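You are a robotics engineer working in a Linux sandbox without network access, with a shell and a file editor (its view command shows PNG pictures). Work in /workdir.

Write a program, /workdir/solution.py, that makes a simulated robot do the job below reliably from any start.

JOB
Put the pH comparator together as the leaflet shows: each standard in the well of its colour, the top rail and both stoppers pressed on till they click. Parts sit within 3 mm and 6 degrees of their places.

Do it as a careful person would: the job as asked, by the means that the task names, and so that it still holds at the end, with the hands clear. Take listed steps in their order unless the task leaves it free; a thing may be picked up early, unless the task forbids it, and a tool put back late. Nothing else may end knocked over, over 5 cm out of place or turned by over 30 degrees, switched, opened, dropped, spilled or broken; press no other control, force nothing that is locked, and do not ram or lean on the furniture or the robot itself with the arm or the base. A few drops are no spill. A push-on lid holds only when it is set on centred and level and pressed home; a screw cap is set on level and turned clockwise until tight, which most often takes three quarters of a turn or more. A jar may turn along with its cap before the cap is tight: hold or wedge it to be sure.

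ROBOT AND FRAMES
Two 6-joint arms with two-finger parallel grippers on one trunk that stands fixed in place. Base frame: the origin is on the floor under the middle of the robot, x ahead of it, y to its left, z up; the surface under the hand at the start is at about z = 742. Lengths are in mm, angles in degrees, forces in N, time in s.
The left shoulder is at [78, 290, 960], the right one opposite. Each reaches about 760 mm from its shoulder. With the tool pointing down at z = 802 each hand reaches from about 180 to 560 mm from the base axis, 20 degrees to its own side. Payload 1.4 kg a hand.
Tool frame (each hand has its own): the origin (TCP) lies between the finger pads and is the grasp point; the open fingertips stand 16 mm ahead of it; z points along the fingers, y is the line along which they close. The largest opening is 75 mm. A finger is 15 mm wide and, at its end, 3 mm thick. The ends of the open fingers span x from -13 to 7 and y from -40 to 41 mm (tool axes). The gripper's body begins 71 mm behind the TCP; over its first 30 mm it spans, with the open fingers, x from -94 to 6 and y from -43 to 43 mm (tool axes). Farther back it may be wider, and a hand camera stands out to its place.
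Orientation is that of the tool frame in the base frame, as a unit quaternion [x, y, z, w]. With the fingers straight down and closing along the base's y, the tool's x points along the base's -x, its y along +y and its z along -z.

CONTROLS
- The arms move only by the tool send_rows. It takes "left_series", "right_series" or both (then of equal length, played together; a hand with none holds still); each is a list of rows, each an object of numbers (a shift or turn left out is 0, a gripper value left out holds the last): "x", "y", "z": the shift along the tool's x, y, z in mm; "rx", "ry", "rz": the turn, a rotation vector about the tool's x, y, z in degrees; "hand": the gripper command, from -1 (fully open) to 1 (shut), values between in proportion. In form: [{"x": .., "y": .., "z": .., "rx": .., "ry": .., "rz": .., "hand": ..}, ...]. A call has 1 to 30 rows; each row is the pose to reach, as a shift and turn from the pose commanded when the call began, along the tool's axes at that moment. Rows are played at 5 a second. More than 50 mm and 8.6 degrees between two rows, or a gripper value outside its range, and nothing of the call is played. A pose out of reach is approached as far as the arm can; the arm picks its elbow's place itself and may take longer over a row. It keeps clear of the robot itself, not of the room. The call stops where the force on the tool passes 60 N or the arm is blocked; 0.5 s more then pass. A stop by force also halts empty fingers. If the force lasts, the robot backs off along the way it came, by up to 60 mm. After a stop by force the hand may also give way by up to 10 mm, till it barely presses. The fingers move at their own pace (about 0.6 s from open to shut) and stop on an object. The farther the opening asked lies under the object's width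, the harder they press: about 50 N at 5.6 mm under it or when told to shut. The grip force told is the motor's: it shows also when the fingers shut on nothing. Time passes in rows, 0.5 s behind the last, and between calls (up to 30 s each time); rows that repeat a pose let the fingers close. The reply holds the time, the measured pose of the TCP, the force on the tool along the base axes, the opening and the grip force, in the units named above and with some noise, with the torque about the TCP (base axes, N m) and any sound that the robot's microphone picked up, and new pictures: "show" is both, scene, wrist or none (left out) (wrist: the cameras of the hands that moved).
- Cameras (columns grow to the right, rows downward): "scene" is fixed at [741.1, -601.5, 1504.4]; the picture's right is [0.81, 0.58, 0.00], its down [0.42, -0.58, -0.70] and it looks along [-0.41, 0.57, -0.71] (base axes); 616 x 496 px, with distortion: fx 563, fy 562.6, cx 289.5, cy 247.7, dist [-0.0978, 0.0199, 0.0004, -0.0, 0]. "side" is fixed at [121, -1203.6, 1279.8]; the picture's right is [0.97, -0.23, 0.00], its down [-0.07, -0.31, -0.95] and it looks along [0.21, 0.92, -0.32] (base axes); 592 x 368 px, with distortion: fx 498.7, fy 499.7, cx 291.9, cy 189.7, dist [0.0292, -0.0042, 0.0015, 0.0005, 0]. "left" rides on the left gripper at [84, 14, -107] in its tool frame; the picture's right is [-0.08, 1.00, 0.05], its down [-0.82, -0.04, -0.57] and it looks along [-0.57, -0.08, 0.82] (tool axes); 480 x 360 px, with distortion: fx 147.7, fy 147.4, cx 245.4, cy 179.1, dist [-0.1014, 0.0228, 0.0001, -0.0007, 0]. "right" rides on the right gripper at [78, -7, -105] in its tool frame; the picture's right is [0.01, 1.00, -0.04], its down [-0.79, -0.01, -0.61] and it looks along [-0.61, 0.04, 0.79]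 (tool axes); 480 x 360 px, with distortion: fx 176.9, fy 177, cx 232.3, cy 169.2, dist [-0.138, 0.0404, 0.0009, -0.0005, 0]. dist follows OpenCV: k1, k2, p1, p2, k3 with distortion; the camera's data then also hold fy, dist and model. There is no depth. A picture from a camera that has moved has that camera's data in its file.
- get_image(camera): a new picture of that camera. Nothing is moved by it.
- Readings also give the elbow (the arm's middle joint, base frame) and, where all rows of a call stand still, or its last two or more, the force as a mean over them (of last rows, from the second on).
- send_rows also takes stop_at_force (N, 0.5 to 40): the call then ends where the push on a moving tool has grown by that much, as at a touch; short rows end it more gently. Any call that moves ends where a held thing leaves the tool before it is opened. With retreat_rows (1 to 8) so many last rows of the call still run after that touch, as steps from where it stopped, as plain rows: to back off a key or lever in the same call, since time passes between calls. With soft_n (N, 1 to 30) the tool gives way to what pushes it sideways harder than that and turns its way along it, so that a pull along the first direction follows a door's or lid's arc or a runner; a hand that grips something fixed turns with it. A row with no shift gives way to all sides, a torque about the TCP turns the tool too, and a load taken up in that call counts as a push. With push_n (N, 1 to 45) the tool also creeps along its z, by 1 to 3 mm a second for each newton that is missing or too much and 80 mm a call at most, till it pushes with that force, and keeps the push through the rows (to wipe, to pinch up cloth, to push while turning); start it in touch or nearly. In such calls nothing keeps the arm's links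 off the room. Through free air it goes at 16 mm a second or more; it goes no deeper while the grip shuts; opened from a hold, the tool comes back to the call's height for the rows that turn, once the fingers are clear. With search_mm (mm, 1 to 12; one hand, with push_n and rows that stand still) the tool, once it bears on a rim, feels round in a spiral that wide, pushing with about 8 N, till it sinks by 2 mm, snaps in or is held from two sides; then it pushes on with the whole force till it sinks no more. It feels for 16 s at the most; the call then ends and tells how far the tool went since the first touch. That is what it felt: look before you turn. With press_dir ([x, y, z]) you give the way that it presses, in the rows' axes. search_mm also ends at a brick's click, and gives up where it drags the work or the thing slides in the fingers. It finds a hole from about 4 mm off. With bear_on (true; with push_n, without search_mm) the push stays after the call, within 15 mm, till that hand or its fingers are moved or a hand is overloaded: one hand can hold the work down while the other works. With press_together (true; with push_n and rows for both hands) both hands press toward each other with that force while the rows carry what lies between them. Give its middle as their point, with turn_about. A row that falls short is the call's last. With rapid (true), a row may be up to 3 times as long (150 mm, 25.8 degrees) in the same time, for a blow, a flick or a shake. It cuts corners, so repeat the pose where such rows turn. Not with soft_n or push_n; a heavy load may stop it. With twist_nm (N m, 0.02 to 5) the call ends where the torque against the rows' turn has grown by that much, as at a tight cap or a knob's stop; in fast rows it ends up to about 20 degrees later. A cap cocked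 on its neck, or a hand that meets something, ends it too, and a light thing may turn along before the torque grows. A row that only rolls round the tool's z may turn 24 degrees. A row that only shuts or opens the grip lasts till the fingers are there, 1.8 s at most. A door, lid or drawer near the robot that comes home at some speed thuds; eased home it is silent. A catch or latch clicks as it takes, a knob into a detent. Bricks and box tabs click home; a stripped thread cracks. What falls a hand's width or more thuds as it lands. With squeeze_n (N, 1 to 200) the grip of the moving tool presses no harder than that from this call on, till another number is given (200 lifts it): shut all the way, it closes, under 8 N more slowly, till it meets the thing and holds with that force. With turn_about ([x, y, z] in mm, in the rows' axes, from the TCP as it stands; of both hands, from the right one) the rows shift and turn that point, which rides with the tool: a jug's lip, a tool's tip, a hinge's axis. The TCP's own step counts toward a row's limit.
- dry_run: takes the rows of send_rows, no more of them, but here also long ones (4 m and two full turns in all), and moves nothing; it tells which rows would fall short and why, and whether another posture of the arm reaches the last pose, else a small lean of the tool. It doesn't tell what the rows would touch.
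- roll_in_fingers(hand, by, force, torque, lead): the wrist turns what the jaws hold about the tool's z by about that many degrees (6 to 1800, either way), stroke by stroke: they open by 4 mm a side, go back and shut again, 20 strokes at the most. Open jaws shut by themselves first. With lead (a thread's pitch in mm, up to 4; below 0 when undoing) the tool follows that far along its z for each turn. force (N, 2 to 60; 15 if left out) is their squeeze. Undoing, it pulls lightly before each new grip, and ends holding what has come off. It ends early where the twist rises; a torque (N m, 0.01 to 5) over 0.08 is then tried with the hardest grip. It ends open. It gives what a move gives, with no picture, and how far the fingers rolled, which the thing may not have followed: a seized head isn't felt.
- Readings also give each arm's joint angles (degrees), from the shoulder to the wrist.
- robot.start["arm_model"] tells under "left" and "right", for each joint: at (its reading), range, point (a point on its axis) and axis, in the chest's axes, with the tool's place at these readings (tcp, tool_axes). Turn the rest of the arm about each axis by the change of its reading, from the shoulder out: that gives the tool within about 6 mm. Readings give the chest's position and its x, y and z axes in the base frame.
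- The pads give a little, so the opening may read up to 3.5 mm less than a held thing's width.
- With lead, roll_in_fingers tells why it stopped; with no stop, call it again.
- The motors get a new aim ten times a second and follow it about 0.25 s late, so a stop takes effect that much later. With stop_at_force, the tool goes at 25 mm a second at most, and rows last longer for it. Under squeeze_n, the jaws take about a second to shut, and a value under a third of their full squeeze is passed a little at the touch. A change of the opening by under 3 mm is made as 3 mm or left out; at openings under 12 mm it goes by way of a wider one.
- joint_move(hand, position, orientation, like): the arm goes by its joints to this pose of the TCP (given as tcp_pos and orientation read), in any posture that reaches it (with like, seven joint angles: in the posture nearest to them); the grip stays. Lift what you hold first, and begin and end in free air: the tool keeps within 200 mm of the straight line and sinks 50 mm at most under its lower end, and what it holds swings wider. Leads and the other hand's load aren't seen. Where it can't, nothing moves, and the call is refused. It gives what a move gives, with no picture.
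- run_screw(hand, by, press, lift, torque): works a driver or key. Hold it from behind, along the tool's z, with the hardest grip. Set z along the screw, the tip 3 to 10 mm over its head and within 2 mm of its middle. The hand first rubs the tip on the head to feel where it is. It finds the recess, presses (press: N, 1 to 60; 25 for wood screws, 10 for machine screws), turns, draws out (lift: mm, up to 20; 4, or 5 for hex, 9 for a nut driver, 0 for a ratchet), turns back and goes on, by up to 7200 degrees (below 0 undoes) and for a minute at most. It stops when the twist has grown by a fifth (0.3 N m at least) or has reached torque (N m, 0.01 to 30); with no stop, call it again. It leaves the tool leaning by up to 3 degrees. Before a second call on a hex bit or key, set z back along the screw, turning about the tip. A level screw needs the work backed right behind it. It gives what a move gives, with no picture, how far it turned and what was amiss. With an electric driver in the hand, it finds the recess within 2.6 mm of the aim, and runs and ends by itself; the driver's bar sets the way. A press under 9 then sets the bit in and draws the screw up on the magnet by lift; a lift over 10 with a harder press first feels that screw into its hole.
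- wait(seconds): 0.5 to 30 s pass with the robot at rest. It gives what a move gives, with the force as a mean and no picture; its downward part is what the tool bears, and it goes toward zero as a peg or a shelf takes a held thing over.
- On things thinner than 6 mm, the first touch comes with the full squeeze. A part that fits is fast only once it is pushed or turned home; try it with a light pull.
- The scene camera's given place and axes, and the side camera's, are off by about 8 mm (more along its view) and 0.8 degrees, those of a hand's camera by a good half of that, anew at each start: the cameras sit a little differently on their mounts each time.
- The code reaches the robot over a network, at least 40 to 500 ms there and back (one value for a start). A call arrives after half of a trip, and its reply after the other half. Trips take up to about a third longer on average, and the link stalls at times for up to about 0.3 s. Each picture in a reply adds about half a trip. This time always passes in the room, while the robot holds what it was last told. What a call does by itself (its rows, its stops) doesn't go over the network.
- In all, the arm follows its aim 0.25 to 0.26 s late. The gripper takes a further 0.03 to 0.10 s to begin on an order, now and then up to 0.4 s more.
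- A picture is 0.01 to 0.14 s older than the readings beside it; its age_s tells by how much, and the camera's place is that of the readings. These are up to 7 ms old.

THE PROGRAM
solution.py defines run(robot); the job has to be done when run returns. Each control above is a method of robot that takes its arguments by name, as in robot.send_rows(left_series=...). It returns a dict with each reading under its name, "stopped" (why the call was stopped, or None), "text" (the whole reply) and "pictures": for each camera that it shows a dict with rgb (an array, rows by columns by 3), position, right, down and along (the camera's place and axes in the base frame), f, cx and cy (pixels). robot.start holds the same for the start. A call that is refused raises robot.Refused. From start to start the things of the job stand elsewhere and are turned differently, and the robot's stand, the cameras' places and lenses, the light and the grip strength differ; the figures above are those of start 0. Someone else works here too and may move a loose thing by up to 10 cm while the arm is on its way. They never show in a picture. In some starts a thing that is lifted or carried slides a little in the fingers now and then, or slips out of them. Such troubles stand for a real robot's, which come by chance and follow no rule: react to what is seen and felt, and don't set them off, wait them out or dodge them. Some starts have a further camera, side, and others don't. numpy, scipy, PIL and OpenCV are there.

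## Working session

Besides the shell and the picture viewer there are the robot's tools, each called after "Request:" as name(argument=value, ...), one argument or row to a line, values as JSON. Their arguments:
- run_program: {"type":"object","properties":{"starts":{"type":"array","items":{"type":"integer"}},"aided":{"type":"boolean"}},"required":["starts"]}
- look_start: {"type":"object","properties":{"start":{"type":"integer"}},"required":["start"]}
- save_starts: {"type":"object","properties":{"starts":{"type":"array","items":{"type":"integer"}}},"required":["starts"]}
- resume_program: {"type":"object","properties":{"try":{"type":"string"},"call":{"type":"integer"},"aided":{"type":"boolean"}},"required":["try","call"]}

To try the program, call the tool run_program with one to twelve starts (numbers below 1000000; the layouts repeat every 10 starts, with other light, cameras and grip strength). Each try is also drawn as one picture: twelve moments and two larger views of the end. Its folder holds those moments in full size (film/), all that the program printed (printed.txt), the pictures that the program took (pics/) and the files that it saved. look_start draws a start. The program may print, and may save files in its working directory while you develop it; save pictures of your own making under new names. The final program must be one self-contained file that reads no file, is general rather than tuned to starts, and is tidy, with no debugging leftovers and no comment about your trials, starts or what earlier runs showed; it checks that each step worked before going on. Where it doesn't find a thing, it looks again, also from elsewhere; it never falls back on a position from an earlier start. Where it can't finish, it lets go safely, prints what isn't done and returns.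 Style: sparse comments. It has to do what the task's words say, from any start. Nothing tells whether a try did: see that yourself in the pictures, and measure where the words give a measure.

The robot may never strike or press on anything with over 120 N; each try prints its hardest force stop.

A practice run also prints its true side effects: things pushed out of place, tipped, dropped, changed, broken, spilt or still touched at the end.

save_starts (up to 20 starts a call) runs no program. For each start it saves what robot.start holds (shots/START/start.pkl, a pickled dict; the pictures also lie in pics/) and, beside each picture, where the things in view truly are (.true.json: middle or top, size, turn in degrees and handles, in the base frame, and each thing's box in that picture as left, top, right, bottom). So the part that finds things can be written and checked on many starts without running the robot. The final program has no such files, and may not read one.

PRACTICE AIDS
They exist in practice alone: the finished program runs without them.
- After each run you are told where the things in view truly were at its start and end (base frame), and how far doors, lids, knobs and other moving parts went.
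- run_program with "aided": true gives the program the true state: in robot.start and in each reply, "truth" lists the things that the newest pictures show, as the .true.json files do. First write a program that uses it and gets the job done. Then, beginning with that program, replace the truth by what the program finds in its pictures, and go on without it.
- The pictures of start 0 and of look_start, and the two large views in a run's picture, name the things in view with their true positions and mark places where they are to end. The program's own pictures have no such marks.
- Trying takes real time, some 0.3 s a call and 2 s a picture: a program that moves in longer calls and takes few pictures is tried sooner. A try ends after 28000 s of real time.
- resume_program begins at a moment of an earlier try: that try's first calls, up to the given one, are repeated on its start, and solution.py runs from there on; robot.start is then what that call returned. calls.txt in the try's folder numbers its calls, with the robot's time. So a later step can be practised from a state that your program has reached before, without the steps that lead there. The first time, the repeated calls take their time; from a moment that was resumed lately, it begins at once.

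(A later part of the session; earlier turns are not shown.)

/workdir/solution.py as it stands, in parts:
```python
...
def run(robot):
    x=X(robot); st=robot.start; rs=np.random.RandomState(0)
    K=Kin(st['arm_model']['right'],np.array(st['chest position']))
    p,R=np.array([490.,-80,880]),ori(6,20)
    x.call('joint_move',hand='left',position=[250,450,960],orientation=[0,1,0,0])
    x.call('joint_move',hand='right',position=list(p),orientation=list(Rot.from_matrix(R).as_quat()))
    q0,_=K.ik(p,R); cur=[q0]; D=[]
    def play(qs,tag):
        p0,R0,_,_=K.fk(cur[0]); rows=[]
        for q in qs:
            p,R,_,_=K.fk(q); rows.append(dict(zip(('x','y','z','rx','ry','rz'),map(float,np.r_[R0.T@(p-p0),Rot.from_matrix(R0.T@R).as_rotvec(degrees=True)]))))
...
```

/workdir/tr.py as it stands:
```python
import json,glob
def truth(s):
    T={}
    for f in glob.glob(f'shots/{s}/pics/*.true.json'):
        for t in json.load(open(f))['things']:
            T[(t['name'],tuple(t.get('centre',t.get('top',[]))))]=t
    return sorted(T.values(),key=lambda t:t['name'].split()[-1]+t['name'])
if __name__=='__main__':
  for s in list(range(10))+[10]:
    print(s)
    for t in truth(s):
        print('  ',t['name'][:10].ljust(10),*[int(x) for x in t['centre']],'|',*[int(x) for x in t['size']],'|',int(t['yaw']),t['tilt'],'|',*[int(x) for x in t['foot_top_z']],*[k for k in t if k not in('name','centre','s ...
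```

```bash
cd /workdir; mkdir -p src; cat > src/a_geom.py <<'E'
"""Assemble the pH comparator with two soft arms guided by their hand cameras.

All planning is done in the kit's frame: the origin lies on the board under the green well, x points
from the wells to the screen's slot, y toward the red well, z up. The wells are 30 units apart, so a
unit is about a millimetre; each arm measures the true scale along with its own errors.
"""
import itertools

import cv2
import numpy as np
from numpy.linalg import inv, norm
from scipy.spatial.transform import Rotation

DOWN = np.diag([-1.0, 1.0, -1.0])
UP = np.array([0.0, 0.0, 1.0])


class Trouble(Exception):
    """A step did not work out."""


# ---------------------------------------------------------------- geometry

def pose(p=(0, 0, 0), R=np.eye(3)):
    p, R = np.asarray(p, float), np.asarray(R, float)
    T = np.zeros(np.broadcast_shapes(p.shape[:-1], R.shape[:-2]) + (4, 4))
    T[..., :3, :3], T[..., :3, 3], T[..., 3, 3] = R, p, 1
    return T


def apply(T, X):
    return np.asarray(X, float) @ np.swapaxes(T[..., :3, :3], -1, -2) + (T[:3, 3] if T.ndim == 2 else T[..., None, :3, 3])


def turn(vector):
    return cv2.Rodrigues(np.radians(np.asarray(vector, float)))[0]


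def about(axis, angle):
    a = np.radians(angle)
    R = np.zeros(np.shape(a) + (3, 3))
    i, j = (axis + 1) % 3, (axis + 2) % 3
    R[..., axis, axis] = 1
    R[..., i, i] = R[..., j, j] = np.cos(a)
    R[..., j, i] = np.sin(a)
    R[..., i, j] = -R[..., j, i]
    return R


def aim(yaw, pitch=0.0, roll=0.0):
    """Tool orientation with the fingers down, swung by pitch toward the heading yaw."""
    return about(2, yaw) @ about(1, -np.asarray(pitch)) @ about(0, roll) @ DOWN


def nudged(T, v):
    return pose(T[:3, 3] + v[:3], turn(v[3:]) @ T[:3, :3])


def shifted(T, d):
    return pose(T[..., :3, 3] + d, T[..., :3, :3])


def offset(A, B):
    """The shift and turn that take pose B to pose A."""
    return np.r_[A[:3, 3] - B[:3, 3], Rotation.from_matrix(A[:3, :3] @ B[:3, :3].T).as_rotvec(degrees=True)]


def heading(v):
    return np.degrees(np.arctan2(v[..., 1], v[..., 0]))


def tilt(T):
    return np.degrees(np.arccos(np.clip(T[..., 2, 2], -1, 1)))


def wrap(a, period=360):
    return (a + period / 2) % period - period / 2


def grid(*axes):
    return np.array(list(itertools.product(*axes)), float).T


def jacobian(f, x, h=1e-3):
    r = f(x)
    return r, np.array([(f(x + h * e) - r) / h for e in np.eye(len(x))]).T


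def circle(centre, r, n):
    """Edge samples: each row holds a point and the edge's direction there."""
    a = (np.arange(n) + 0.5) * 2 * np.pi / n
    return np.c_[centre + r * np.c_[np.cos(a), np.sin(a), 0 * a], -np.sin(a), np.cos(a), 0 * a]


def line(a, b, spacing):
    a, d = np.array(a, float), np.subtract(b, a)
    n = max(1, int(round(norm(d) / spacing)))
    return np.c_[a + (np.arange(n)[:, None] + 0.5) / n * d, np.tile(d / norm(d), (n, 1))]


def rectangle(x0, x1, y0, y1, z, spacing):
    c = [(x0, y0, z), (x1, y0, z), (x1, y1, z), (x0, y1, z)]
    return np.concatenate([line(c[i - 1], c[i], spacing) for i in range(4)])


class Box:
    def __init__(self, x0, x1, y0, y1, z0, z1):
        self.lo, self.hi = np.array([x0, y0, z0], float), np.array([x1, y1, z1], float)

    def distance(self, X):
        d = np.maximum(self.lo - X, X - self.hi)
        return norm(np.maximum(d, 0), axis=-1) + np.minimum(d.max(-1), 0)

    def hides(self, eye, X, grow):
        d = eye - X + 1e-9
        a, b = (self.lo - grow - X) / d, (self.hi + grow - X) / d
        return np.maximum(np.minimum(a, b).max(-1), 0) < np.minimum(np.maximum(a, b).min(-1), 1)

    def edges(self, eye, spacing):
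        (x0, y0, z0), (x1, y1, z1) = self.lo, self.hi
        return np.concatenate([rectangle(x0, x1, y0, y1, z, spacing) for z in (z0, z1)]
                              + [line((x, y, z0), (x, y, z1), spacing) for x in (x0, x1) for y in (y0, y1)])


class Cylinder:
    def __init__(self, r, z0, z1, y=0.0):
        self.r, self.z0, self.z1, self.c = r, z0, z1, np.array([0.0, y])

    def distance(self, X):
        a = norm(X[..., :2] - self.c, axis=-1) - self.r
        b = np.maximum(self.z0 - X[..., 2], X[..., 2] - self.z1)
        return np.hypot(np.maximum(a, 0), np.maximum(b, 0)) + np.minimum(np.maximum(a, b), 0)

    def hides(self, eye, X, grow):
        d = eye - X + 1e-9
        a, b = (self.z0 - grow - X[..., 2]) / d[..., 2], (self.z1 + grow - X[..., 2]) / d[..., 2]
        lo, hi = np.maximum(np.minimum(a, b), 0), np.minimum(np.maximum(a, b), 1)
        e, d = X[..., :2] - self.c, d[..., :2]
        t = np.clip(-(e * d).sum(-1) / (d * d).sum(-1), lo, hi)
        return (lo < hi) & (norm(e + t[..., None] * d, axis=-1) < self.r + grow)

    def edges(self, eye, spacing):
        out = [circle((*self.c, z), self.r, max(8, int(6.3 * self.r / spacing))) for z in (self.z0, self.z1)]
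        d = eye[:2] - self.c
        for side in (-1, 1):
            a = np.arctan2(d[1], d[0]) + side * np.arccos(min(1, self.r / (norm(d) + 1e-9)))
            e = self.c + self.r * np.array([np.cos(a), np.sin(a)])
            out.append(line((*e, self.z0), (*e, self.z1), spacing))
        return np.concatenate(out)


class Thing:
    """A rigid body of boxes and cylinders; T is its pose, or None while it is not found."""

    def __init__(self, name, solids, marks=(), spacing=2.5, T=None):
        self.name, self.kind = name, name.split()[-1]
        self.solids, self.marks, self.spacing, self.T = solids, list(marks), spacing, T

    def at(self, T):
        return Thing(self.name, self.solids, self.marks, self.spacing, T)

    def distance(self, X):
        X = apply(inv(self.T), X)
        return np.min([s.distance(X) for s in self.solids], axis=0)

    def hides(self, eye, X, grow):
        back = inv(self.T)
        eye, X = apply(back, eye), apply(back, X)
        return np.any([s.hides(eye, X, grow) for s in self.solids], axis=0)

    def edges(self, eye):
        """The edge samples, in the body's own frame, that it doesn't hide from eye."""
        eye = apply(inv(self.T), eye)
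        E = np.concatenate([s.edges(eye, self.spacing) for s in self.solids] + self.marks)
        return E[~np.any([s.hides(eye, E[:, :3], -0.25) for s in self.solids], axis=0)]


E
cat > src/b_kit.py <<'E'
# ---------------------------------------------------------------- the kit

HUES = {"purple": 280, "blue": 225, "teal": 185, "green": 120, "yellow": 50, "orange": 25, "red": 0}
RINGS = np.array([(0, 30 * i, 26.0) for i in range(-3, 4)])
TABLE_Z = -7.7
FIXTURE = Thing(
    "comparator block",
    [Box(-58.8, -17.7, -126.2, 126.2, 0, 20), Box(-17.7, 27.1, -126.2, 126.2, 0, 25.4),
     Cylinder(8.1, 25.4, 66.4, -116.3), Cylinder(8.1, 25.4, 66.4, 116.3)],
    [circle(c, r, n) for c in RINGS for r, n in ((6.95, 12), (11.1, 16))]
    + [circle((-40.3, y, 20), r, 16) for y, r in ((-67.5, 13.4), (15, 9.5), (74.9, 9.5))]
    + [circle((0, y, 66.4), 4.1, 8) for y in (-116.3, 116.3)]
    + [rectangle(13.2, 17.8, -102.1, 102.1, 25.4, 10), line((-10.6, -105, 26), (-10.6, 105, 26), 10),
       rectangle(-193.7, 112.3, -353.9, 353.9, 0, 12)],
    spacing=6, T=pose())
SAFE_Z = 95

# The finger's outline, station by station: z, x from, x to, thickness (tool frame, mm).
FINGER = np.array([[16, -2, 6, 2.5], [5, -10, 6, 4.5], [-6, -18, 6, 7], [-35, -39, 7, 16],
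                   [-53, -55, 7, 23], [-60, -90, 7, 24], [-71, -90, 7, 24]])


E
cat > src/c_vis.py <<'E'
# ---------------------------------------------------------------- pictures

class View:
    """A picture with its lens; T is the camera's pose."""

    def __init__(self, picture):
        self.image = picture["rgb"].astype(np.float32)
        self.size = np.array(self.image.shape[1::-1])
        self.f = np.array([picture["f"], picture.get("fy", picture["f"])])
        self.c = np.array([picture["cx"], picture["cy"]])
        self.dist = np.array(picture.get("dist", np.zeros(5)))
        axes = np.c_[picture["right"], picture["down"], picture["along"]]
        self.T = pose(picture["position"], Rotation.from_matrix(axes).as_matrix())
        self.mask = np.zeros(self.image.shape[:2], np.uint8)
        r = np.linspace(0, 4, 400)
        bent = r * (1 + self.dist[0] * r ** 2 + self.dist[1] * r ** 4 + self.dist[4] * r ** 6)
        n = np.argmax((np.gradient(bent) <= 0) | (bent * self.f[0] > 0.55 * norm(self.size)) | (r == 4))
        self.radii = bent[:n], r[:n]

    @property
    def eye(self):
        return self.T[:3, 3]

    def lens(self, X):
        z = np.maximum(X[..., 2], 1e-3)
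        x, y = X[..., 0] / z, X[..., 1] / z
        valid = x * x + y * y <= self.radii[1][-1] ** 2
        r = np.minimum(x * x + y * y, self.radii[1][-1] ** 2)
        k1, k2, p1, p2, k3 = self.dist
        g = 1 + r * (k1 + r * (k2 + r * k3))
        return np.stack([x * g + valid * (2 * p1 * x * y + p2 * (r + 2 * x * x)),
                         y * g + valid * (p1 * (r + 2 * y * y) + 2 * p2 * x * y)], -1) * self.f + self.c

    def project(self, X, T=None):
        T = self.T if T is None else T
        return self.lens((X - T[:3, 3]) @ T[:3, :3])

    def on_plane(self, u, z):
        v = (np.asarray(u, float) - self.c) / self.f
        r = norm(v, axis=-1, keepdims=True) + 1e-9
        d = np.concatenate([v * np.interp(r, *self.radii) / r, np.ones_like(r)], -1) @ self.T[:3, :3].T
        return self.eye + d * (z - self.eye[2]) / d[..., 2:]

    def sample(self, u, image=None):
        image = self.image if image is None else image
        n = u.size // 2
        flat = np.zeros((n // 1000 + 1, 1000, 2), np.float32)
        flat.reshape(-1, 2)[:n] = np.clip(u.reshape(-1, 2), -9, 9999)
        out = cv2.remap(image, flat, None, cv2.INTER_LINEAR, borderMode=cv2.BORDER_REPLICATE)
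        return out.reshape(-1, *image.shape[2:])[:n].reshape(u.shape[:-1] + image.shape[2:])

    def clear(self, u, margin=2):
        return ((u > margin) & (u < self.size - 1 - margin)).all(-1) & (self.sample(u, self.mask) == 0)

    def sees(self, X, things):
        seen = self.clear(self.project(X))
        for thing in things:
            seen &= ~thing.hides(self.eye, X, -0.3 if thing is FIXTURE else 1.0)
        return seen

    def match(self, X, along, reach):
        """Seek edges across the projected samples: their pixels, normals and strengths from 0 to 1."""
        u = self.project(X)
        t = self.project(X + 0.2 * along) - u
        t /= norm(t, axis=1, keepdims=True) + 1e-9
        n = np.c_[t[:, 1], -t[:, 0]]
        k = np.arange(-reach - 1.5, reach + 1.51, 0.5)
        across = u[:, None] + k[:, None] * n[:, None]
        I = sum(self.sample(across + s * t[:, None]) for s in (-0.7, 0, 0.7)) / 3
        g = norm(I[:, 4:] + I[:, 3:-1] - I[:, 1:-3] - I[:, :-4], axis=2) / 5.2
        k = k[3:-3]
        peak = (g[:, 1:-1] >= g[:, :-2]) & (g[:, 1:-1] > g[:, 2:])
        score = peak * np.sqrt(g[:, 1:-1]) * np.exp(-0.5 * (k / reach) ** 2)
        i, j = np.arange(len(X)), score.argmax(1)
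        a, b, c = g[i, j], g[i, j + 1], g[i, j + 2]
        d = np.clip(k[j] + 0.25 * (a - c) / np.minimum(a - 2 * b + c, -1e-6), -reach, reach)
        return u + n * d[:, None], n, peak.any(1) * np.clip((b - 1.5) / 6, 0, 1)


class Matches:
    """The edges of one thing as found in one view."""

    def __init__(self, view, thing, others, reach):
        E = thing.edges(view.eye)
        E = E[view.sees(apply(thing.T, E[:, :3]), others)]
        self.view, self.X = view, E[:, :3]
        self.u, self.n, self.strength = view.match(apply(thing.T, self.X), E[:, 3:] @ thing.T[:3, :3].T, reach)
        self.weight = self.strength / (1 + (self.miss(thing.T) / (0.22 * reach)) ** 2)

    def miss(self, T, camera=None):
        return ((self.view.project(apply(T, self.X), camera) - self.u) * self.n).sum(1)

    def residual(self, T, camera=None):
        return self.miss(T, camera) * np.sqrt(self.weight) / 0.6


def locate_camera(view, spread, others, rings=None):
    """Fit view.T to the fixture's edges, given its covariance. Returns the information they hold."""
    T0, prior, v = view.T, inv(spread), np.zeros(6)
    doubt = 3 * np.sqrt(np.trace(spread[3:, 3:])) + 0.7 * np.sqrt(np.trace(spread[:3, :3]))
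    for _ in range(4 if rings else 0):
        r, A = jacobian(lambda x: (view.project(RINGS[list(rings)], nudged(T0, x)) - list(rings.values())).ravel(), v)
        v = v - np.linalg.solve(A.T @ A + prior, A.T @ r + prior @ v)
    for reach in (6, 5, 4, 3, 3, 2, 2, 2) if rings or doubt > 2.5 else (3, 2, 2, 2):
        view.T = nudged(T0, v)
        m = Matches(view, FIXTURE, others, reach)
        r, A = jacobian(lambda x: m.residual(FIXTURE.T, nudged(T0, x)), v)
        v = v - np.linalg.solve(A.T @ A + prior, A.T @ r + prior @ v)
    view.T = nudged(T0, v)
    view.support = m.weight.sum() / (len(m.weight) + 20)
    return A.T @ A, (A.T @ A + prior) @ v


def hue_strength(rgb, hue):
    a, b = rgb[..., 0] - (rgb[..., 1] + rgb[..., 2]) / 2, 0.866 * (rgb[..., 1] - rgb[..., 2])
    c, s = float(np.cos(np.radians(hue))), float(np.sin(np.radians(hue)))
    return np.maximum(0, a * c + b * s - 1.3 * np.abs(b * c - a * s))


def find_rings(view, centre, half, yaws):
    """Seek the row of coloured wells on the level plane round centre: {ring's index: pixel}."""
    step, pad = 1.5, 90
    g = np.arange(-half, half, step)
    u = view.project(np.stack(np.broadcast_arrays(centre[0] + g[:, None], centre[1] + g, centre[2]), -1))
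    top = view.sample(u) * view.clear(u)[..., None]
    r = np.hypot(*np.mgrid[-12:13, -12:13]) * step
    ring, rest = np.exp(-0.5 * ((r - 9.5) / 2.5) ** 2), 2.0 * (r < 4) + ((r > 14) & (r < 18))
    maps = [cv2.filter2D(hue_strength(top, h), -1, ring / ring.sum() - rest / rest.sum()) for h in HUES.values()]
    soft = [np.pad(np.sqrt(np.maximum(cv2.dilate(m, np.ones((3, 3))), 0)), pad) for m in maps]
    best, n = -1, len(g)
    for yaw, pitch in itertools.product(np.radians(yaws), np.arange(26, 36)):
        steps = np.round(np.arange(-3, 4)[:, None] * pitch / step * [-np.sin(yaw), np.cos(yaw)]).astype(int)
        total = sum(m[pad + i:pad + i + n, pad + j:pad + j + n] for m, (i, j) in zip(soft, steps))
        if total.max() > best:
            best, cells = total.max(), np.unravel_index(total.argmax(), total.shape) + steps
    rings = {}
    for k, (i, j) in enumerate(cells):
        if 3 <= min(i, j) and max(i, j) < n - 3:
            near = maps[k][i - 3:i + 4, j - 3:j + 4]
            if near.max() > 4:
                rings[k] = u[i - 3:i + 4, j - 3:j + 4].reshape(-1, 2)[near.argmax()]
    return rings if len(rings) >= 5 else {}


E
cat > src/d_arm.py <<'E'
# ---------------------------------------------------------------- arms

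JOINTS = [0, 1, 3, 4, 5, 6]


class Linkage:
    """Closed-form kinematics of one arm in the base frame, for single poses or stacks of them."""

    def __init__(self, model, chest):
        self.rest, self.limits = np.array(model["at"])[JOINTS], np.array(model["range"])[JOINTS].T
        P, A = np.array(model["point"])[JOINTS] + chest, np.array(model["axis"])[JOINTS]
        R = Rotation.from_matrix(np.transpose(model["tool_axes"])).as_matrix()
        self.foot, self.swing = P[0], heading(P[3] - P[0])
        out = about(2, self.swing)[:, 0]
        wrist = P[4] + A[4] * ((P[5] - P[4]) @ A[4])
        self.wrist = (wrist - model["tcp"] - chest) @ R
        self.links = np.diff([(p - P[0]) @ (out + 1j * UP) for p in (*P[:4], wrist)])
        self.sign = np.sign([A[0, 2], *(A[1:4] @ np.cross(UP, out)), A[4] @ out, -A[5] @ R[:, 2]])
        self.bend = self.wrist_angles(self.swing, R)

    @staticmethod
    def wrist_angles(swing, R):
        M = about(2, -swing) @ R @ DOWN
        return np.degrees(np.stack([np.arctan2(M[..., 0, 2], M[..., 2, 2]), -np.arcsin(np.clip(M[..., 1, 2], -1, 1)),
                                    np.arctan2(M[..., 1, 0], M[..., 1, 1])], -1))

    def chain(self, q, stretch=0):
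        """Upper arm, forearm and wrist link as complex numbers, outward + i * up."""
        d = (q - self.rest) * self.sign
        return self.links[1:] * (1 + stretch / abs(self.links[1:])) * np.exp(-1j * np.radians(np.cumsum(d[..., 1:4], -1)))

    def forward(self, q, stretch=0):
        d = (q - self.rest) * self.sign
        w = self.links[0] + self.chain(q, stretch).sum(-1)
        Z = about(2, self.swing + d[..., 0])
        R = (Z @ about(1, self.bend[0] + d[..., 1:4].sum(-1)) @ about(0, self.bend[1] + d[..., 4])
             @ about(2, self.bend[2] + d[..., 5]) @ DOWN)
        return pose(self.foot + Z[..., 0] * w.real[..., None] + UP * w.imag[..., None] - R @ self.wrist, R)

    def inverse(self, T, stretch=0):
        upper, fore, last = self.links[1:] * (1 + stretch / abs(self.links[1:]))
        w = T[..., :3, 3] + T[..., :3, :3] @ self.wrist - self.foot
        bend = wrap(self.wrist_angles(heading(w), T[..., :3, :3]) - self.bend)
        z = np.hypot(w[..., 0], w[..., 1]) + 1j * w[..., 2] - self.links[0] - last * np.exp(-1j * np.radians(bend[..., 0]))
        cosine = (abs(z) ** 2 + abs(upper) ** 2 - abs(fore) ** 2) / (2 * abs(z) * abs(upper))
        elbow = z / abs(z) * abs(upper) * np.exp(1j * np.arccos(np.clip(cosine, -1, 1)))
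        a, b = -np.angle(elbow / upper, deg=True), -np.angle((z - elbow) / fore, deg=True)
        d = np.stack([heading(w) - self.swing, a, b - a, bend[..., 0] - b, bend[..., 1], bend[..., 2]], -1)
        return self.rest + d * self.sign

    def loads(self, q):
        """Rough gravity torques on the joints, N m."""
        upper, fore, last = np.moveaxis(self.chain(q).real, -1, 0) / 1000
        lean = -0.4 * np.sin(np.radians(self.bend[1] + (q[..., 4] - self.rest[4]) * self.sign[4]))
        return np.stack([0 * last, 30 * upper + 19 * fore + 19 * last, 19 * (fore + last), 19 * last, lean, 0 * last], -1) * self.sign

    def room(self, q):
        return np.minimum(q - self.limits[0], self.limits[1] - q).min(-1)


# An arm's unknowns: joint zeros, backlash, sag, link lengths, camera mount, stand and the kit's scale.
ZERO, PLAY, SAG, STRETCH, MOUNT, STAND, SCALE = np.s_[0:6, 6:12, 12:18, 18:21, 21:27, 27:33, 33]
GUESS = np.r_[[0] * 6, [0.1] * 6, 0, 0.05, 0.05, 0.5, 0.5, 0, [0] * 15, 1.0]
DOUBT = np.r_[[3] * 6, [0.1] * 6, 0.01, 0.1, 0.15, 0.5, 0.7, 0.01, [1.5] * 3, [3] * 3, [0.5] * 3, 20, 20, 15, 0.3, 0.3, 3, 0.06]
JITTER = np.diag(np.square([0.5, 0.5, 0.5, 0.14, 0.14, 0.14]))
# How far each joint trails its command when it last turned down (first row) or up, degrees.
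DRAG = np.array([[-0.45, -1.8, -1.3, -0.75, -0.85, -0.8], [0.45, 1.5, 0.8, 0.75, 0.85, 0.8]])
ROW_KEYS = ("x", "y", "z", "rx", "ry", "rz")


class Arm:
    """One arm: a self-calibrating model of where it truly is, and moves that allow for joint friction."""

    def __init__(self, robot, side):
        self.robot, self.side = robot, side
        self.linkage = Linkage(robot.start["arm_model"][side], np.array(robot.start["chest position"]))
        self.x, self.spread, self.sightings = GUESS.copy(), np.diag(DOUBT ** 2), []
        self.kit = pose()
        self.drag, self.lag = DRAG.copy(), np.zeros(6)
        self.held = self.grip = None
        self.read(robot.start)
        self.command, self.synced = self.reading, False
        self.bracket = inv(self.reading) @ View(robot.start["pictures"][side]).T

    def read(self, reply):
        def get(key):
            return np.array(reply[f"{self.side}_{key}"], float)

        told = pose(get("tcp_pos"), Rotation.from_quat(get("orientation")).as_matrix())
        q = get("joint angles")[JOINTS]
        r, A = jacobian(lambda x: np.r_[(x - q) / 0.04, offset(self.linkage.forward(x), told) / 0.08], q)
        self.q = q - np.linalg.lstsq(A, r, rcond=None)[0]
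        self.reading = self.linkage.forward(self.q)
        self.gap, self.force, self.reply = float(get("finger_gap")), get("wrist_force"), reply

    def tool_at(self, q, lag, x):
        true = q + x[ZERO] - x[PLAY] * lag + x[SAG] * self.linkage.loads(q)
        T = inv(nudged(self.kit, x[STAND])) @ self.linkage.forward(true, x[STRETCH])
        T[..., :3, 3] /= x[SCALE]
        return T

    def camera_on_tool(self, x):
        T = nudged(self.bracket, x[MOUNT])
        T[:3, 3] /= x[SCALE]
        return T

    @property
    def tool(self):
        return self.tool_at(self.q, self.lag, self.x)

    @property
    def foot(self):
        return apply(inv(nudged(self.kit, self.x[STAND])), self.linkage.foot) / self.x[SCALE]

    def joints_for(self, T):
        T = nudged(self.kit, self.x[STAND]) @ pose(T[..., :3, 3] * self.x[SCALE], T[..., :3, :3])
        q = self.linkage.inverse(T, self.x[STRETCH]) - self.x[ZERO]
        return q - self.x[SAG] * self.linkage.loads(q - self.x[SAG] * self.linkage.loads(q))

    def room(self, T):
        """Degrees left to the nearest joint limit at these tool poses."""
        return self.linkage.room(self.joints_for(T))

    # -- seeing

    def hand_mask(self, view):
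        mask, back = np.zeros_like(view.mask), inv(nudged(self.bracket, self.x[MOUNT]))

        def fill(points, grow):
            u = view.lens(apply(back, points))[:, None] + grow * circle(0, 1, 8)[:, :2]
            cv2.fillConvexPoly(mask, cv2.convexHull(u.reshape(-1, 2).round().astype(np.int32)), 255)

        for side, k in itertools.product((-1, 1), range(len(FINGER) - 1)):
            fill([(x, side * (self.gap / 2 + t), z) for z, x0, x1, thick in FINGER[k:k + 2]
                  for x in (x0, x1) for t in (0, thick)], 2.5 + 1.5 * k)
        fill(grid((-90, 10), np.linspace(-47, 47, 5), (-62, -101)).T, 9)
        fill(grid((-70, -15), (-30, 30), (-100, -130, -150)).T, 9)
        return mask

    def predict(self, q, lag, T):
        """How far camera pose T is from the model's, and the model's derivative by its unknowns."""
        r, A = jacobian(lambda x: offset(T, self.tool_at(q, lag, x) @ self.camera_on_tool(x)), self.x, 1e-4)
        return r, -A

    def look(self, others, touching=False):
        """Take a picture and find the camera's pose from the fixture; in free air, learn from it."""
        view = View(self.robot.get_image(camera=self.side)["pictures"][self.side])
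        view.mask = self.hand_mask(view)
        view.T = guess = self.tool @ self.camera_on_tool(self.x)
        A = self.predict(self.q, self.lag, guess)[1]
        spread = A @ self.spread @ A.T + JITTER * (9 if touching else 1)
        rings = None
        if np.trace(spread[3:, 3:]) > 1.5:
            rings = find_rings(view, RINGS[3], 170, range(-12, 13, 2))
        info, pull = locate_camera(view, spread, others, rings)
        if view.support < 0.25 or rings == {}:
            view.T, view.support = guess, 0
        elif not touching:
            soften = inv(np.eye(6) + info @ JITTER)
            self.learn((self.q, self.lag, guess, soften @ info, soften @ pull))
        view.tool = view.T @ inv(self.camera_on_tool(self.x))
        return view

    def learn(self, sighting):
        self.sightings.append(sighting)
        anew = len(self.sightings) <= 12
        for _ in range(3 if anew else 1):
            H = np.diag(DOUBT ** -2.0) if anew else inv(self.spread)
            b = H @ (GUESS - self.x) * anew
            for q, lag, T, info, pull in self.sightings if anew else [sighting]:
                r, A = self.predict(q, lag, T)
                H, b = H + A.T @ info @ A, b + A.T @ (info @ r + pull)
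            self.spread = inv(H)
            self.x = self.x + self.spread @ b

    # -- moving

    def send(self, commands, gap=None, **options):
        """Play joint commands as rows. Rows count from the last commanded pose, so that is tracked."""
        for first in range(0, len(commands), 30):
            q = np.clip(commands[first:first + 30], self.linkage.limits[0] + 1, self.linkage.limits[1] - 1)
            steps = [offset(T, pose()) for T in inv(self.command) @ self.linkage.forward(q)]
            steps = [np.r_[s[:3].round(1), s[3:].round(2)] for s in steps]
            rows = [dict(zip(ROW_KEYS, map(float, s))) for s in steps]
            if gap is not None:
                for row, g in zip(rows, np.broadcast_to(gap, len(commands))[first:]):
                    row["hand"] = float(np.clip(1 - g / 37.5, -1, 1))
            self.read(self.robot.send_rows(**{self.side + "_series": rows}, **options))
            trail = q[-1] - self.q
            self.lag = np.where(trail > 0.5 * self.drag[1], 1, np.where(trail < 0.5 * self.drag[0], -1, self.lag))
            self.command = self.command @ nudged(pose(), steps[-1])
            if self.reply["stopped"] or "push_n" in options or "out of reach" in self.reply["text"]:
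                self.command, self.synced = self.reading, False
                break
        return self.reply

    def sync(self, q=None):
        """Give an absolute command, after which the commanded pose is known exactly."""
        q = np.clip(self.q if q is None else q, self.linkage.limits[0] + 3, self.linkage.limits[1] - 3)
        T = self.linkage.forward(q)
        p, quat = T[:3, 3].round(1), Rotation.from_matrix(T[:3, :3]).as_quat().round(3)
        self.read(self.robot.joint_move(hand=self.side, position=p.tolist(), orientation=quat.tolist(),
                                        like=np.insert(q, 2, 0).tolist()))
        self.synced = not self.reply["stopped"]
        self.command = pose(p, Rotation.from_quat(quat).as_matrix()) if self.synced else self.reading

    def follow(self, path, gap=None, rest=2, **options):
        """Take the joints along path, leading each by its drag in the way that it is about to turn."""
        path = np.array(path)
        start = self.q - self.x[PLAY] * self.lag
        way, last = np.zeros_like(path), start
        for k, q in enumerate(path):
            way[k] = np.sign(q - last) * (abs(q - last) > 0.06)
            last = np.where(way[k] != 0, q, last)
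        for k in range(len(path) - 2, -1, -1):
            way[k] = np.where(way[k] != 0, way[k], way[k + 1])
        for k in range(1, len(path)):
            way[k] = np.where(way[k] != 0, way[k], way[k - 1])
        lead = self.drag.mean(0) + way * np.ptp(self.drag, axis=0) / 2 + self.x[PLAY] * np.where(way, way, self.lag)
        commands = np.r_[path + lead, [path[-1] + lead[-1]] * rest] if rest else path + lead
        return self.send(commands, gap, **options)

    def arc(self, A, B, pace):
        """Joint path from tool pose A to B that sweeps round the arm's foot; pace is units a row."""
        a, b = A[:3, 3] - self.foot, B[:3, 3] - self.foot
        sweep = wrap(heading(b) - heading(a))
        b, twist = about(2, -sweep) @ b, offset(pose(R=about(2, -sweep) @ B[:3, :3]), A)[3:]
        qa, qb = self.joints_for(A), self.joints_for(B)
        n = int(max(norm(B[:3, 3] - A[:3, 3]), 6 * (norm(twist) + abs(sweep)), 6 * abs(qb - qa)[5]) / pace * 1.5) + 2
        t = np.arange(1, n + 1) / n
        t = t * t * (3 - 2 * t)
        R = self.tool_at(qa + t[:, None] * (qb - qa), 0, self.x)[:, :3, :3]
        p = self.foot + (about(2, sweep * t) @ (a + t[:, None] * (b - a))[..., None])[..., 0]
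        return self.joints_for(pose(p, R))

    def move(self, *goals, pace=35, gap=None, **options):
        stops = [self.tool, *goals]
        return self.follow(np.concatenate([self.arc(A, B, pace) for A, B in zip(stops, goals)]), gap, **options)

    def park(self):
        """Draw back to the arm's own side, high over the bench."""
        side = np.sign(self.linkage.foot[1])
        self.sync(self.linkage.inverse(pose(self.linkage.foot + [190, 170 * side, 50], aim(40 * side))))

    def viewpoints(self, target, heights, rolls=(0,), sides=(0,)):
        """Reachable tool poses whose camera has target in the free part of its picture."""
        yaw, pitch, roll, ahead, side, height = grid(range(-100, 101, 20), (-20, -10, 0, 15, 30, 45), rolls,
                                                     (2, 10, 18), sides, heights)
        R = aim(heading(target - self.foot) + yaw, pitch, roll)
        ray = (R @ about(1, -ahead) @ about(0, side))[:, :, 2]
        eye = target + ray * ((height - target[2]) / np.minimum(ray[:, 2], -0.1))[:, None]
        T = pose(eye - R @ self.camera_on_tool(self.x)[:3, 3], R)
        good = (self.room(T) > 6) & (T[:, 2, 3] > SAFE_Z + 16) & (norm(T[:, :2, 3] - self.foot[:2], axis=1) > 190)
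        return T[good], eye[good], np.c_[yaw, pitch, ahead][good]


E
cat > src/x_survey.py <<'E'
class Job:
    def __init__(self, robot):
        self.robot = robot
        self.arms = [Arm(robot, side) for side in ("left", "right")]
        self.views = []

    def find_block(self):
        for camera in ("scene", "side"):
            view = View(self.robot.get_image(camera=camera)["pictures"][camera])
            rings = find_rings(view, (520, 0, 772), 480, range(-40, 41, 2))
            if rings:
                X = view.on_plane(np.array(list(rings.values())), 772)
                step, middle = np.polyfit(np.array(list(rings)) - 3, X, 1)
                return pose(middle - 26 * UP, about(2, heading(step) - 90))

    def calibrate(self, arm):
        T, eye, _ = arm.viewpoints(RINGS[3] - [15, 0, 0], (170, 200, 240, 280), (-25, 0, 25), (-25, 0, 25))
        far = norm(eye - RINGS[3], axis=1)
        keep = (far < max(330, far.min() + 90)) & (T[:, 2, 3] > SAFE_Z + 40)
        T, far = T[keep], far[keep]
        q = arm.joints_for(T) * [2, 1, 0.7, 1, 1.5, 0.7]
        novelty = -far - 3 * abs(arm.joints_for(T)[:, 5])
        taken = []
        for _ in range(14):
            taken.append(novelty.argmax())
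            arm.move(T[taken[-1]])
            self.views.append(arm.look([]))
            print(arm.side, round(self.views[-1].support, 2), offset(self.views[-1].tool, arm.tool).round(2))
            if len(arm.sightings) >= 8:
                break
            novelty = np.min([norm(q - q[k], axis=1) for k in taken], axis=0) - 0.15 * far - 999 * (arm.room(T) < 4)
        print(arm.x.round(2))

    def view_of(self, arm, target, height):
        T, eye, angles = arm.viewpoints(target, (height,))
        if not len(T):
            return np.inf, None
        cost = norm(eye[:, :2] - target[:2], axis=1) + abs(angles[:, 0]) + 4 * abs(angles[:, 2] - 10)
        return cost.min(), T[cost.argmin()]

def main(robot):
    job = Job(robot); DEV['job'] = job
    for arm in job.arms:
        arm.park()
    kit = job.find_block()
    print(kit.round(2))
    for arm in job.arms:
        arm.kit = kit
        job.calibrate(arm)
        ys = (60, 190, 320) if arm.side == 'left' else (-60, -180, -300, -420)
        for k, y in enumerate(ys):
            for x in (30, -90, -200)[::(-1) ** k]:
                cost, T = job.view_of(arm, np.array([x, y, 20.]), 240)
                if T is not None:
                    arm.move(T); job.views.append(arm.look([]))
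                    print(x, y, int(cost), round(job.views[-1].support, 2), offset(job.views[-1].tool, arm.tool).round(2), offset(T, arm.tool).round(1))
        print(arm.x.round(2))
        arm.park()
E
cat > src/z_dev.py <<'E'

DEV = {}


def run(robot):
    import pickle, traceback, time
    np.set_printoptions(suppress=True, precision=2, linewidth=220)
    log = [("start", {}, robot.start)]

    class Spy:
        start, Refused = robot.start, robot.Refused

        def __getattr__(self, name):
            def call(**k):
                o = getattr(robot, name)(**k)
                log.append((name, k, o))
                return o
            return call
    DEV['log'] = log
    views, moves = [], []
    look, send = Arm.look, Arm.send

    def spy_look(self, *a, **k):
        v = look(self, *a, **k)
        v.index = len(log) - 1
        views.append(dict(i=len(log) - 1, side=self.side, T=v.T, tool=v.tool, q=self.q, lag=self.lag, x=self.x, gap=self.gap, support=v.support, kit=self.kit, model=self.tool, bracket=self.bracket,
                          held=self.held and self.held.name, grip=self.grip))
        return v

    def spy_send(self, commands, *a, **k):
        q0 = self.q
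        o = send(self, commands, *a, **k)
        moves.append(dict(i=len(log) - 1, side=self.side, q0=q0, cmd=np.array(commands), q=self.q, loads=self.linkage.loads(self.q), synced=self.synced, tool=self.tool, force=self.force))
        return o
    Arm.look, Arm.send = spy_look, spy_send
    t0 = time.process_time()
    try:
        main(Spy())
    except BaseException:
        print(traceback.format_exc())
    print('cpu', round(time.process_time() - t0), 'pics', len(views))
    pickle.dump(dict(log=log, views=views, moves=moves, notes=DEV.get('notes')), open("log.pkl", "wb"))
E
cat src/[a-d]_*.py src/x_survey.py src/z_dev.py > solution.py
cat > t.py <<'E'
from solution import *
import pickle
np.set_printoptions(suppress=True,precision=2,linewidth=200)
L=pickle.load(open('runs/004_start0/log.pkl','rb'))
class R: start=L[0][2]
for side in('left','right'):
  a=Arm(R,side); print(a.linkage.sign,abs(a.linkage.links),a.linkage.wrist)
  for n,k,o in L[60::17]:
    if 'left_tcp_pos' in o:
        a.read(o); print(a.reading[:3,3]-o[side+'_tcp_pos'],a.q-np.array(o[side+'_joint angles'])[JOINTS],abs(a.linkage.inverse(a.reading)-a.q).max().round(4),abs(a.joints_for(a.tool)-a.q).max().round(4))
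from tr import truth
for s in range(20):
    st=pickle.load(open(f'shots/{s}/start.pkl','rb'))
    class R:
        start=st
        def get_image(camera): return st
    j=Job(R); k=j.find_block(); print(s,None if k is None else (k[:3,3],heading(k[:3,0]).round(1)),[(t['centre'],t['yaw']+90) for t in truth(s) if 'block' in t['name']])
E
time python t.py
```

```text
[-1.  1.  1.  1.  1.  1.] [ 45.55 264.02 252.21  74.01] [ -43.99   -0.03 -166.26]
[-0.05  0.05  0.07] [ 0.06  0.06  0.02 -0.05 -0.05  0.02] 0.0 0.0001
[ 1.  1.  1.  1. -1. -1.] [ 45.52 264.02 252.24  73.96] [ -44.07    0.04 -166.4 ]
[-0.04  0.    0.  ] [-0.03  0.01 -0.02 -0.02 -0.    0.02] 0.0 0.0001
0 (array([486.8 , -10.51, 746.  ]), np.float64(5.8)) [([472.0, -25.0, 785.0], 6.0)]
1 (array([608.08, 105.01, 746.  ]), np.float64(7.3)) []
2 (array([ 593.94, -163.06,  746.  ]), np.float64(-1.5)) []
3 (array([620.9 ,  22.58, 746.  ]), np.float64(4.3)) []
4 (array([482.51,  23.57, 746.  ]), np.float64(14.4)) [([466.0, 26.0, 772.0], 14.0)]
5 (array([558.14, -70.46, 746.  ]), np.float64(6.8)) [([517.0, -71.0, 787.0], 7.0)]
6 (array([494.91,   7.76, 746.  ]), np.float64(9.7)) [([486.0, 7.0, 786.0], 10.0)]
7 (array([ 550.65, -197.14,  746.  ]), np.float64(-8.0)) [([528.0, -205.0, 773.0], -7.0)]
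8 (array([476.72, -53.57, 746.  ]), np.float64(-2.0)) [([461.0, -59.0, 775.0], -1.0)]
9 (array([ 613.35, -235.85,  746.  ]), np.float64(-8.8)) [([586.0, -240.0, 777.0], -9.0)]
10 (array([482.19,  -9.01, 746.  ]), np.float64(6.3)) [([472.0, -25.0, 785.0], 6.0)]
11 (array([578.97,  96.9 , 746.  ]), np.float64(7.3)) []
12 (array([ 595.89, -139.47,  746.  ]), np.float64(-2.3)) [([585.0, -156.0, 771.0], -2.0)]
13 (array([623.27,  41.07, 746.  ]), np.float64(4.6)) [([607.0, 12.0, 786.0], 4.0)]
14 (array([477.98,  27.9 , 746.  ]), np.float64(14.4)) [([466.0, 25.0, 772.0], 14.0)]
15 (array([528.68, -49.33, 746.  ]), np.float64(7.1)) [([517.0, -71.0, 787.0], 7.0)]
16 (array([497.89,  16.27, 746.  ]), np.float64(10.9)) [([486.0, 7.0, 786.0], 10.0)]
17 (array([ 537.33, -212.55,  746.  ]), np.float64(-7.4)) [([528.0, -205.0, 773.0], -7.0)]
18 (array([477.52, -79.06, 746.  ]), np.float64(-1.4)) [([461.0, -59.0, 775.0], -1.0)]
19 (array([ 597.91, -253.44,  746.  ]), np.float64(-9.1)) [([586.0, -240.0, 777.0], -9.0)]
real	0m10.421s
user	0m10.295s
sys	0m0.296s
```

Request:
run_program(
  starts=[1,5],
)

```text
start 1: the program ran to its end; ended at 260 s after 103 calls; force stops 0; side effects: none; picture: runs/006_start1/film.png
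truly, at the start (base frame, mm): green standard middle [527.0, 326.0, 770.0], turned -56.0 degrees; purple standard middle [563.0, 368.0, 770.0], turned 59.0 degrees; orange standard middle [464.0, 378.0, 770.0], turned 34.0 degrees; blue standard middle [519.0, 386.0, 770.0], turned -36.0 degrees; red standard middle [416.0, 311.0, 770.0], turned -153.0 degrees; teal standard middle [383.0, 365.0, 770.0], turned 88.0 degrees; yellow standard middle [472.0, 318.0, 770.0], turned -47.0 degrees; opal screen middle [482.0, -166.0, 769.0], turned 98.0 degrees; comparator cell middle [452.0, -141.0, 765.0], turned 152.0 degrees; comparator cell middle [546.0, -194.0, 765.0], turned 168.0 degrees; indicator bottle middle [604.0, -293.0, 761.0], turned 162.0 degrees; top rail middle [419.0, 170.0, 751.0], turned 108.0 degrees; cell stopper middle [674.0, -158.0, 750.0], turned -10.0 degrees; cell stopper middle [544.0, -299.0, 743.0], turned -167.0 degrees
truly, at the end (base frame, mm): green standard middle [527.0, 326.0, 770.0], turned -56.0 degrees; purple standard middle [563.0, 368.0, 770.0], turned 59.0 degrees; orange standard middle [464.0, 378.0, 770.0], turned 34.0 degrees; blue standard middle [519.0, 386.0, 770.0], turned -36.0 degrees; red standard middle [416.0, 311.0, 770.0], turned -153.0 degrees; teal standard middle [383.0, 365.0, 770.0], turned 88.0 degrees; yellow standard middle [472.0, 318.0, 770.0], turned -47.0 degrees; opal screen middle [482.0, -166.0, 769.0], turned 98.0 degrees; comparator cell middle [452.0, -141.0, 765.0], turned 152.0 degrees; comparator cell middle [546.0, -194.0, 765.0], turned 168.0 degrees; indicator bottle middle [604.0, -293.0, 761.0], turned 162.0 degrees; top rail middle [419.0, 170.0, 751.0], turned 108.0 degrees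; cell stopper middle [674.0, -158.0, 750.0], turned -10.0 degrees; cell stopper middle [544.0, -299.0, 743.0], turned -167.0 degrees
26 -0.17  0.02  0.01  0.07 -0.08]
right 0 [ 0.  0. -0. -0.  0.  0.]
right 0.72 [-0.25 -0.03 -0.25 -0.05 -0.07  0.08]
right 0.68 [0.79 0.13 0.13 0.03 0.05 0.04]
right 0.69 [ 0.45 -0.22  0.66 -0.19 -0.07  0.12]
right 0.73 [-0.65 -0.27 -0.01  0.    0.27 -0.03]
[-0.28 -0.59 -2.33  5.66  1.82  3.83  0.1   0.09  0.15  0.03  0.11  0.04  0.    0.06 -0.01  0.58  0.53  0.   -0.11 -0.19 -0.31  4.62  2.5   0.18 -0.03 -0.19 -0.07 -7.22 -6.51  4.7   0.33  0.14  0.53  1.02]
30 -60 99 0 [ 0.  0.  0. -0. -0. -0.] [162.1  72.3  67.    1.   -1.7  -0.1]
-90 -60 99 0.58 [-0.08  0.   -0.19  0.04 -0.03 -0.14] [64.  34.7 28.  -0.1 -0.4  0.2]
-200 -60 80 0 [-0. -0. -0. -0. -0. -0.] [ 0.4 -0.1  3.5  0.3 -0.2  0.1]
-200 -180 38 0.52 [ 0.24  0.61 -0.19 -0.    0.11 -0.05] [-0.3 -2.4  3.9  0.1 -0.4 -0.1]
-90 -180 99 0.6 [-0.63 -0.27  0.5   0.2   0.08 -0.12] [26.6  9.6 -5.4 -0.6  2.7 -0.1]
30 -180 99 0.29 [-0.05  0.05 -0.69 -0.07  0.05  0.26] [129.6  31.6  42.2  -0.4   1.1  -0.1]
30 -300 99 0 [ 0.  0.  0.  0. -0.  0.] [124.3   7.8  33.5   0.2   0.5   0.2]
-90 -300 99 0.56 [ 0.21 -0.68 -0.53  0.07 -0.05 -0.15] [16.4  2.9  6.7 -0.4  0.1  0.1]
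-200 -300 38 0 [ 0.  0.  0. -0.  0.  0.] [ 8.1  2.   0.7  0.3 -1.8  0.2]
-200 -420 38 0 [ 0.  0.  0.  0.  0. -0.] [-0.1  1.7 -1.4  0.2  0.1 -0.3]
Traceback (most recent call last):
  File "solution.py", line 695, in run
    main(Spy())
    ~~~~^^^^^^^
  File "solution.py", line 654, in main
    arm.move(T); job.views.append(arm.look([]))
    ~~~~~~~~^^^
  File "solution.py", line 581, in move
    return self.follow(np.concatenate([self.arc(A, B, pace) for A, B in zip(stops, goals)]), gap, **options)
           ~~~~~~~~~~~^^^^^^^^^^^^^^^^^^^^^^^^^^^^^^^^^^^^^^^^^^^^^^^^^^^^^^^^^^^^^^^^^^^^^^^^^^^^^^^^^^^^^^
  File "solution.py", line 564, in follow
    return self.send(commands, gap, **options)
           ~~~~~~~~~^^^^^^^^^^^^^^^^^^^^^^^^^^
  File "solution.py", line 689, in spy_send
    o = send(self, commands, *a, **k)
  File "solution.py", line 531, in send
    self.read(self.robot.send_rows(**{self.side + "_series": rows}, **options))
              ~~~~~~~~~~~~~~~~~~~~^^^^^^^^^^^^^^^^^^^^^^^^^^^^^^^^^^^^^^^^^^^^
  File "solution.py", line 672, in call
    o = getattr(robot, name)(**k)
Refused: row 4 steps farther than a row can; nothing moved

cpu 5 pics 44

start 5: the program ran to its end; ended at 271 s after 91 calls; force stops 0; side effects: none; picture: runs/006_start5/film.png
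truly, at the start (base frame, mm): green standard middle [335.0, 217.0, 783.0], turned 12.0 degrees; purple standard middle [400.0, 162.0, 783.0], turned -66.0 degrees; orange standard middle [457.0, 169.0, 783.0], turned -68.0 degrees; blue standard middle [463.0, 211.0, 783.0], turned -41.0 degrees; red standard middle [401.0, 203.0, 783.0], turned -50.0 degrees; teal standard middle [342.0, 155.0, 783.0], turned -113.0 degrees; yellow standard middle [507.0, 238.0, 783.0], turned 179.0 degrees; opal screen middle [404.0, -339.0, 782.0], turned 97.0 degrees; comparator cell middle [352.0, -188.0, 778.0], turned -4.0 degrees; comparator cell middle [509.0, -337.0, 778.0], turned 38.0 degrees; indicator bottle middle [513.0, -471.0, 773.0], turned -177.0 degrees; top rail middle [398.0, -69.0, 766.0], turned 97.0 degrees; cell stopper middle [430.0, -306.0, 762.0], turned -54.0 degrees; cell stopper middle [536.0, -245.0, 762.0], turned 114.0 degrees; brown work board middle [492.0, -74.0, 758.0], turned -83.0 degrees; comparator block middle [517.0, -71.0, 787.0], turned -83.0 degrees
truly, at the end (base frame, mm): green standard middle [335.0, 217.0, 783.0], turned 12.0 degrees; purple standard middle [400.0, 162.0, 783.0], turned -66.0 degrees; orange standard middle [457.0, 169.0, 783.0], turned -68.0 degrees; blue standard middle [463.0, 211.0, 783.0], turned -41.0 degrees; red standard middle [401.0, 203.0, 783.0], turned -50.0 degrees; teal standard middle [342.0, 155.0, 783.0], turned -113.0 degrees; yellow standard middle [507.0, 238.0, 783.0], turned 179.0 degrees; opal screen middle [404.0, -339.0, 782.0], turned 97.0 degrees; comparator cell middle [352.0, -188.0, 778.0], turned -4.0 degrees; comparator cell middle [509.0, -337.0, 778.0], turned 38.0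 degrees; indicator bottle middle [513.0, -471.0, 773.0], turned -177.0 degrees; top rail middle [398.0, -69.0, 766.0], turned 97.0 degrees; cell stopper middle [430.0, -306.0, 762.0], turned -54.0 degrees; cell stopper middle [536.0, -245.0, 762.0], turned 114.0 degrees
 0.4 [ 0.24  0.5   1.2  -0.28 -0.05 -0.01] [ 33.6 -20.1  -9.8   1.2   2.4  -0. ]
30 320 100 0.44 [ 0.02 -1.69  0.34 -0.25  0.12  0.15] [ 0.9  1.8  0.4 -0.1 -0.1  0. ]
-90 320 38 0.64 [-0.17 -0.61  0.52 -0.03 -0.06 -0.05] [ 1.2  1.1  0.3  0.  -0.1  0. ]
-200 320 0 0.63 [ 0.95 -0.83 -0.49 -0.1  -0.14  0.1 ] [-0.1  1.3 -0.   0.3  0.2  0.1]
[ -1.11   1.67  -1.86   1.36  -0.73   1.2    0.11   0.19   0.17   0.08  -0.02   0.03   0.     0.01   0.08   0.21   0.69   0.     0.56  -0.53  -2.37   6.21  -0.54   0.21  -0.06  -0.12   0.03 -21.55   4.43   2.23  -0.05
   1.19   1.26   1.03]
right 0.71 [ 0.01  0.   -0.    0.   -0.    0.  ]
right 0.7 [-0.03  0.05 -0.08  0.   -0.02  0.02]
right 0.53 [ 0.62  0.56 -0.42  0.03  0.04  0.23]
right 0.67 [ 0.11  0.08 -0.08  0.04 -0.04 -0.01]
right 0.73 [ 0.92  1.29 -0.39  0.24 -0.09  0.04]
right 0.76 [ 0.24  0.25 -0.09 -0.17 -0.05  0.06]
right 0.27 [-1.12  0.4   0.78  0.07  0.13  0.05]
right 0.62 [-0.32  0.72 -0.66 -0.04  0.24  0.01]
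[ -0.51  -2.05   0.92  -1.48  -0.73  -1.07   0.28   0.32   0.14   0.11   0.16   0.15   0.     0.17  -0.01   0.13   0.54   0.     0.83  -0.5    0.1    1.1   -0.79  -5.52   0.05   0.1    0.02 -21.2   -4.57   8.75  -0.24
   0.42  -0.51   1.03]
30 -60 169 0.73 [-0.04 -1.35  0.37  0.16 -0.01 -0.19] [ 0.2  1.2 -2.9  0.   0.1  0. ]
-90 -60 80 0.68 [-0.39 -1.18  0.08  0.1  -0.14 -0.37] [ 1.9  1.1  1.2  0.1 -0.2  0. ]
-200 -60 0 0.45 [ 0.46  0.18  0.16  0.11 -0.11 -0.22] [-1.1 -0.   1.1 -0.3  0.2  0.3]
-200 -180 0 0.27 [ 0.28 -0.14  0.68  0.04 -0.16 -0.16] [-0.5  0.4  1.2  0.2  0.   0.3]
-90 -180 78 0.72 [-1.06 -0.87  0.69 -0.02 -0.02 -0.24] [-0.3 -0.2 -1.1 -0.1  0.3 -0.2]
30 -180 169 0.7 [-0.11 -0.31  1.1  -0.02 -0.2  -0.05] [ 1.6  0.8  1.1  0.1 -0.3  0.2]
30 -300 169 0.71 [-0.01 -0.64  0.18 -0.14 -0.12 -0.07] [-1.7  3.  -2.4  0.4  0.5  0.1]
-90 -300 80 0.61 [-0.47  0.6   0.54  0.13  0.02 -0.11] [ 0.7 -0.6  0.5 -0.1 -0.1 -0.1]
-200 -300 20 0.58 [ 0.4   0.79 -0.28  0.21 -0.12 -0.16] [ 1.  -0.4  2.4 -0.3 -0.3  0.1]
-200 -420 38 0.57 [ 0.16  0.81 -0.09  0.15 -0.06  0.06] [-3.4  1.1 -0.2  0.2  0.7 -0.2]
-90 -420 100 0.51 [-0.66  0.43  0.25  0.1   0.15  0.06] [ 1.3 -0.7  2.1 -0.3 -0.3 -0.1]
30 -420 99 0 [ 0.  0.  0. -0. -0.  0.] [ 85.2 -40.1  12.3   1.5   2.9   0.3]
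[ -0.78  -2.05   0.9   -1.05  -1.13  -1.16   0.18   0.2    0.11   0.1    0.16   0.1    0.     0.17  -0.11   0.77   0.87   0.     0.31  -0.38   1.12   0.84  -1.76  -1.68  -0.1   -0.02   0.07 -21.55  -4.72   8.59  -0.04
   0.82  -0.42   1.02]
cpu 5 pics 37
```

```bash
cd /workdir; python - <<'E'
import re
p='src/d_arm.py'; s=open(p).read()
s=s.replace("""        self.bend = self.wrist_angles(self.swing, R)
""","""        self.bend = self.wrist_angles(self.swing, R)
        self.limits[0, 2] = self.rest[2] - np.angle(self.links[1] / self.links[2], deg=True) + 7
""")
s=s.replace("20, 20, 15, 0.3, 0.3, 3, 0.06]","20, 20, 15, 0.8, 0.8, 3, 0.06]")
open(p,'w').write(s)
p='src/z_dev.py'; s=open(p).read()
s=s.replace("""    try:
        main(Spy())
    except BaseException:
        print(traceback.format_exc())
""","""    import contextlib
    with open('out.txt', 'w') as fh:
        try:
            with contextlib.redirect_stdout(fh):
                main(Spy())
        except BaseException:
            fh.write(traceback.format_exc())
            print(traceback.format_exc()[-300:])
    print(DEV.get('summary', ''), end=' ')
""")
open(p,'w').write(s)
E
cat src/[a-d]_*.py src/x_survey.py src/z_dev.py > solution.py
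```

```text
(no output)
```

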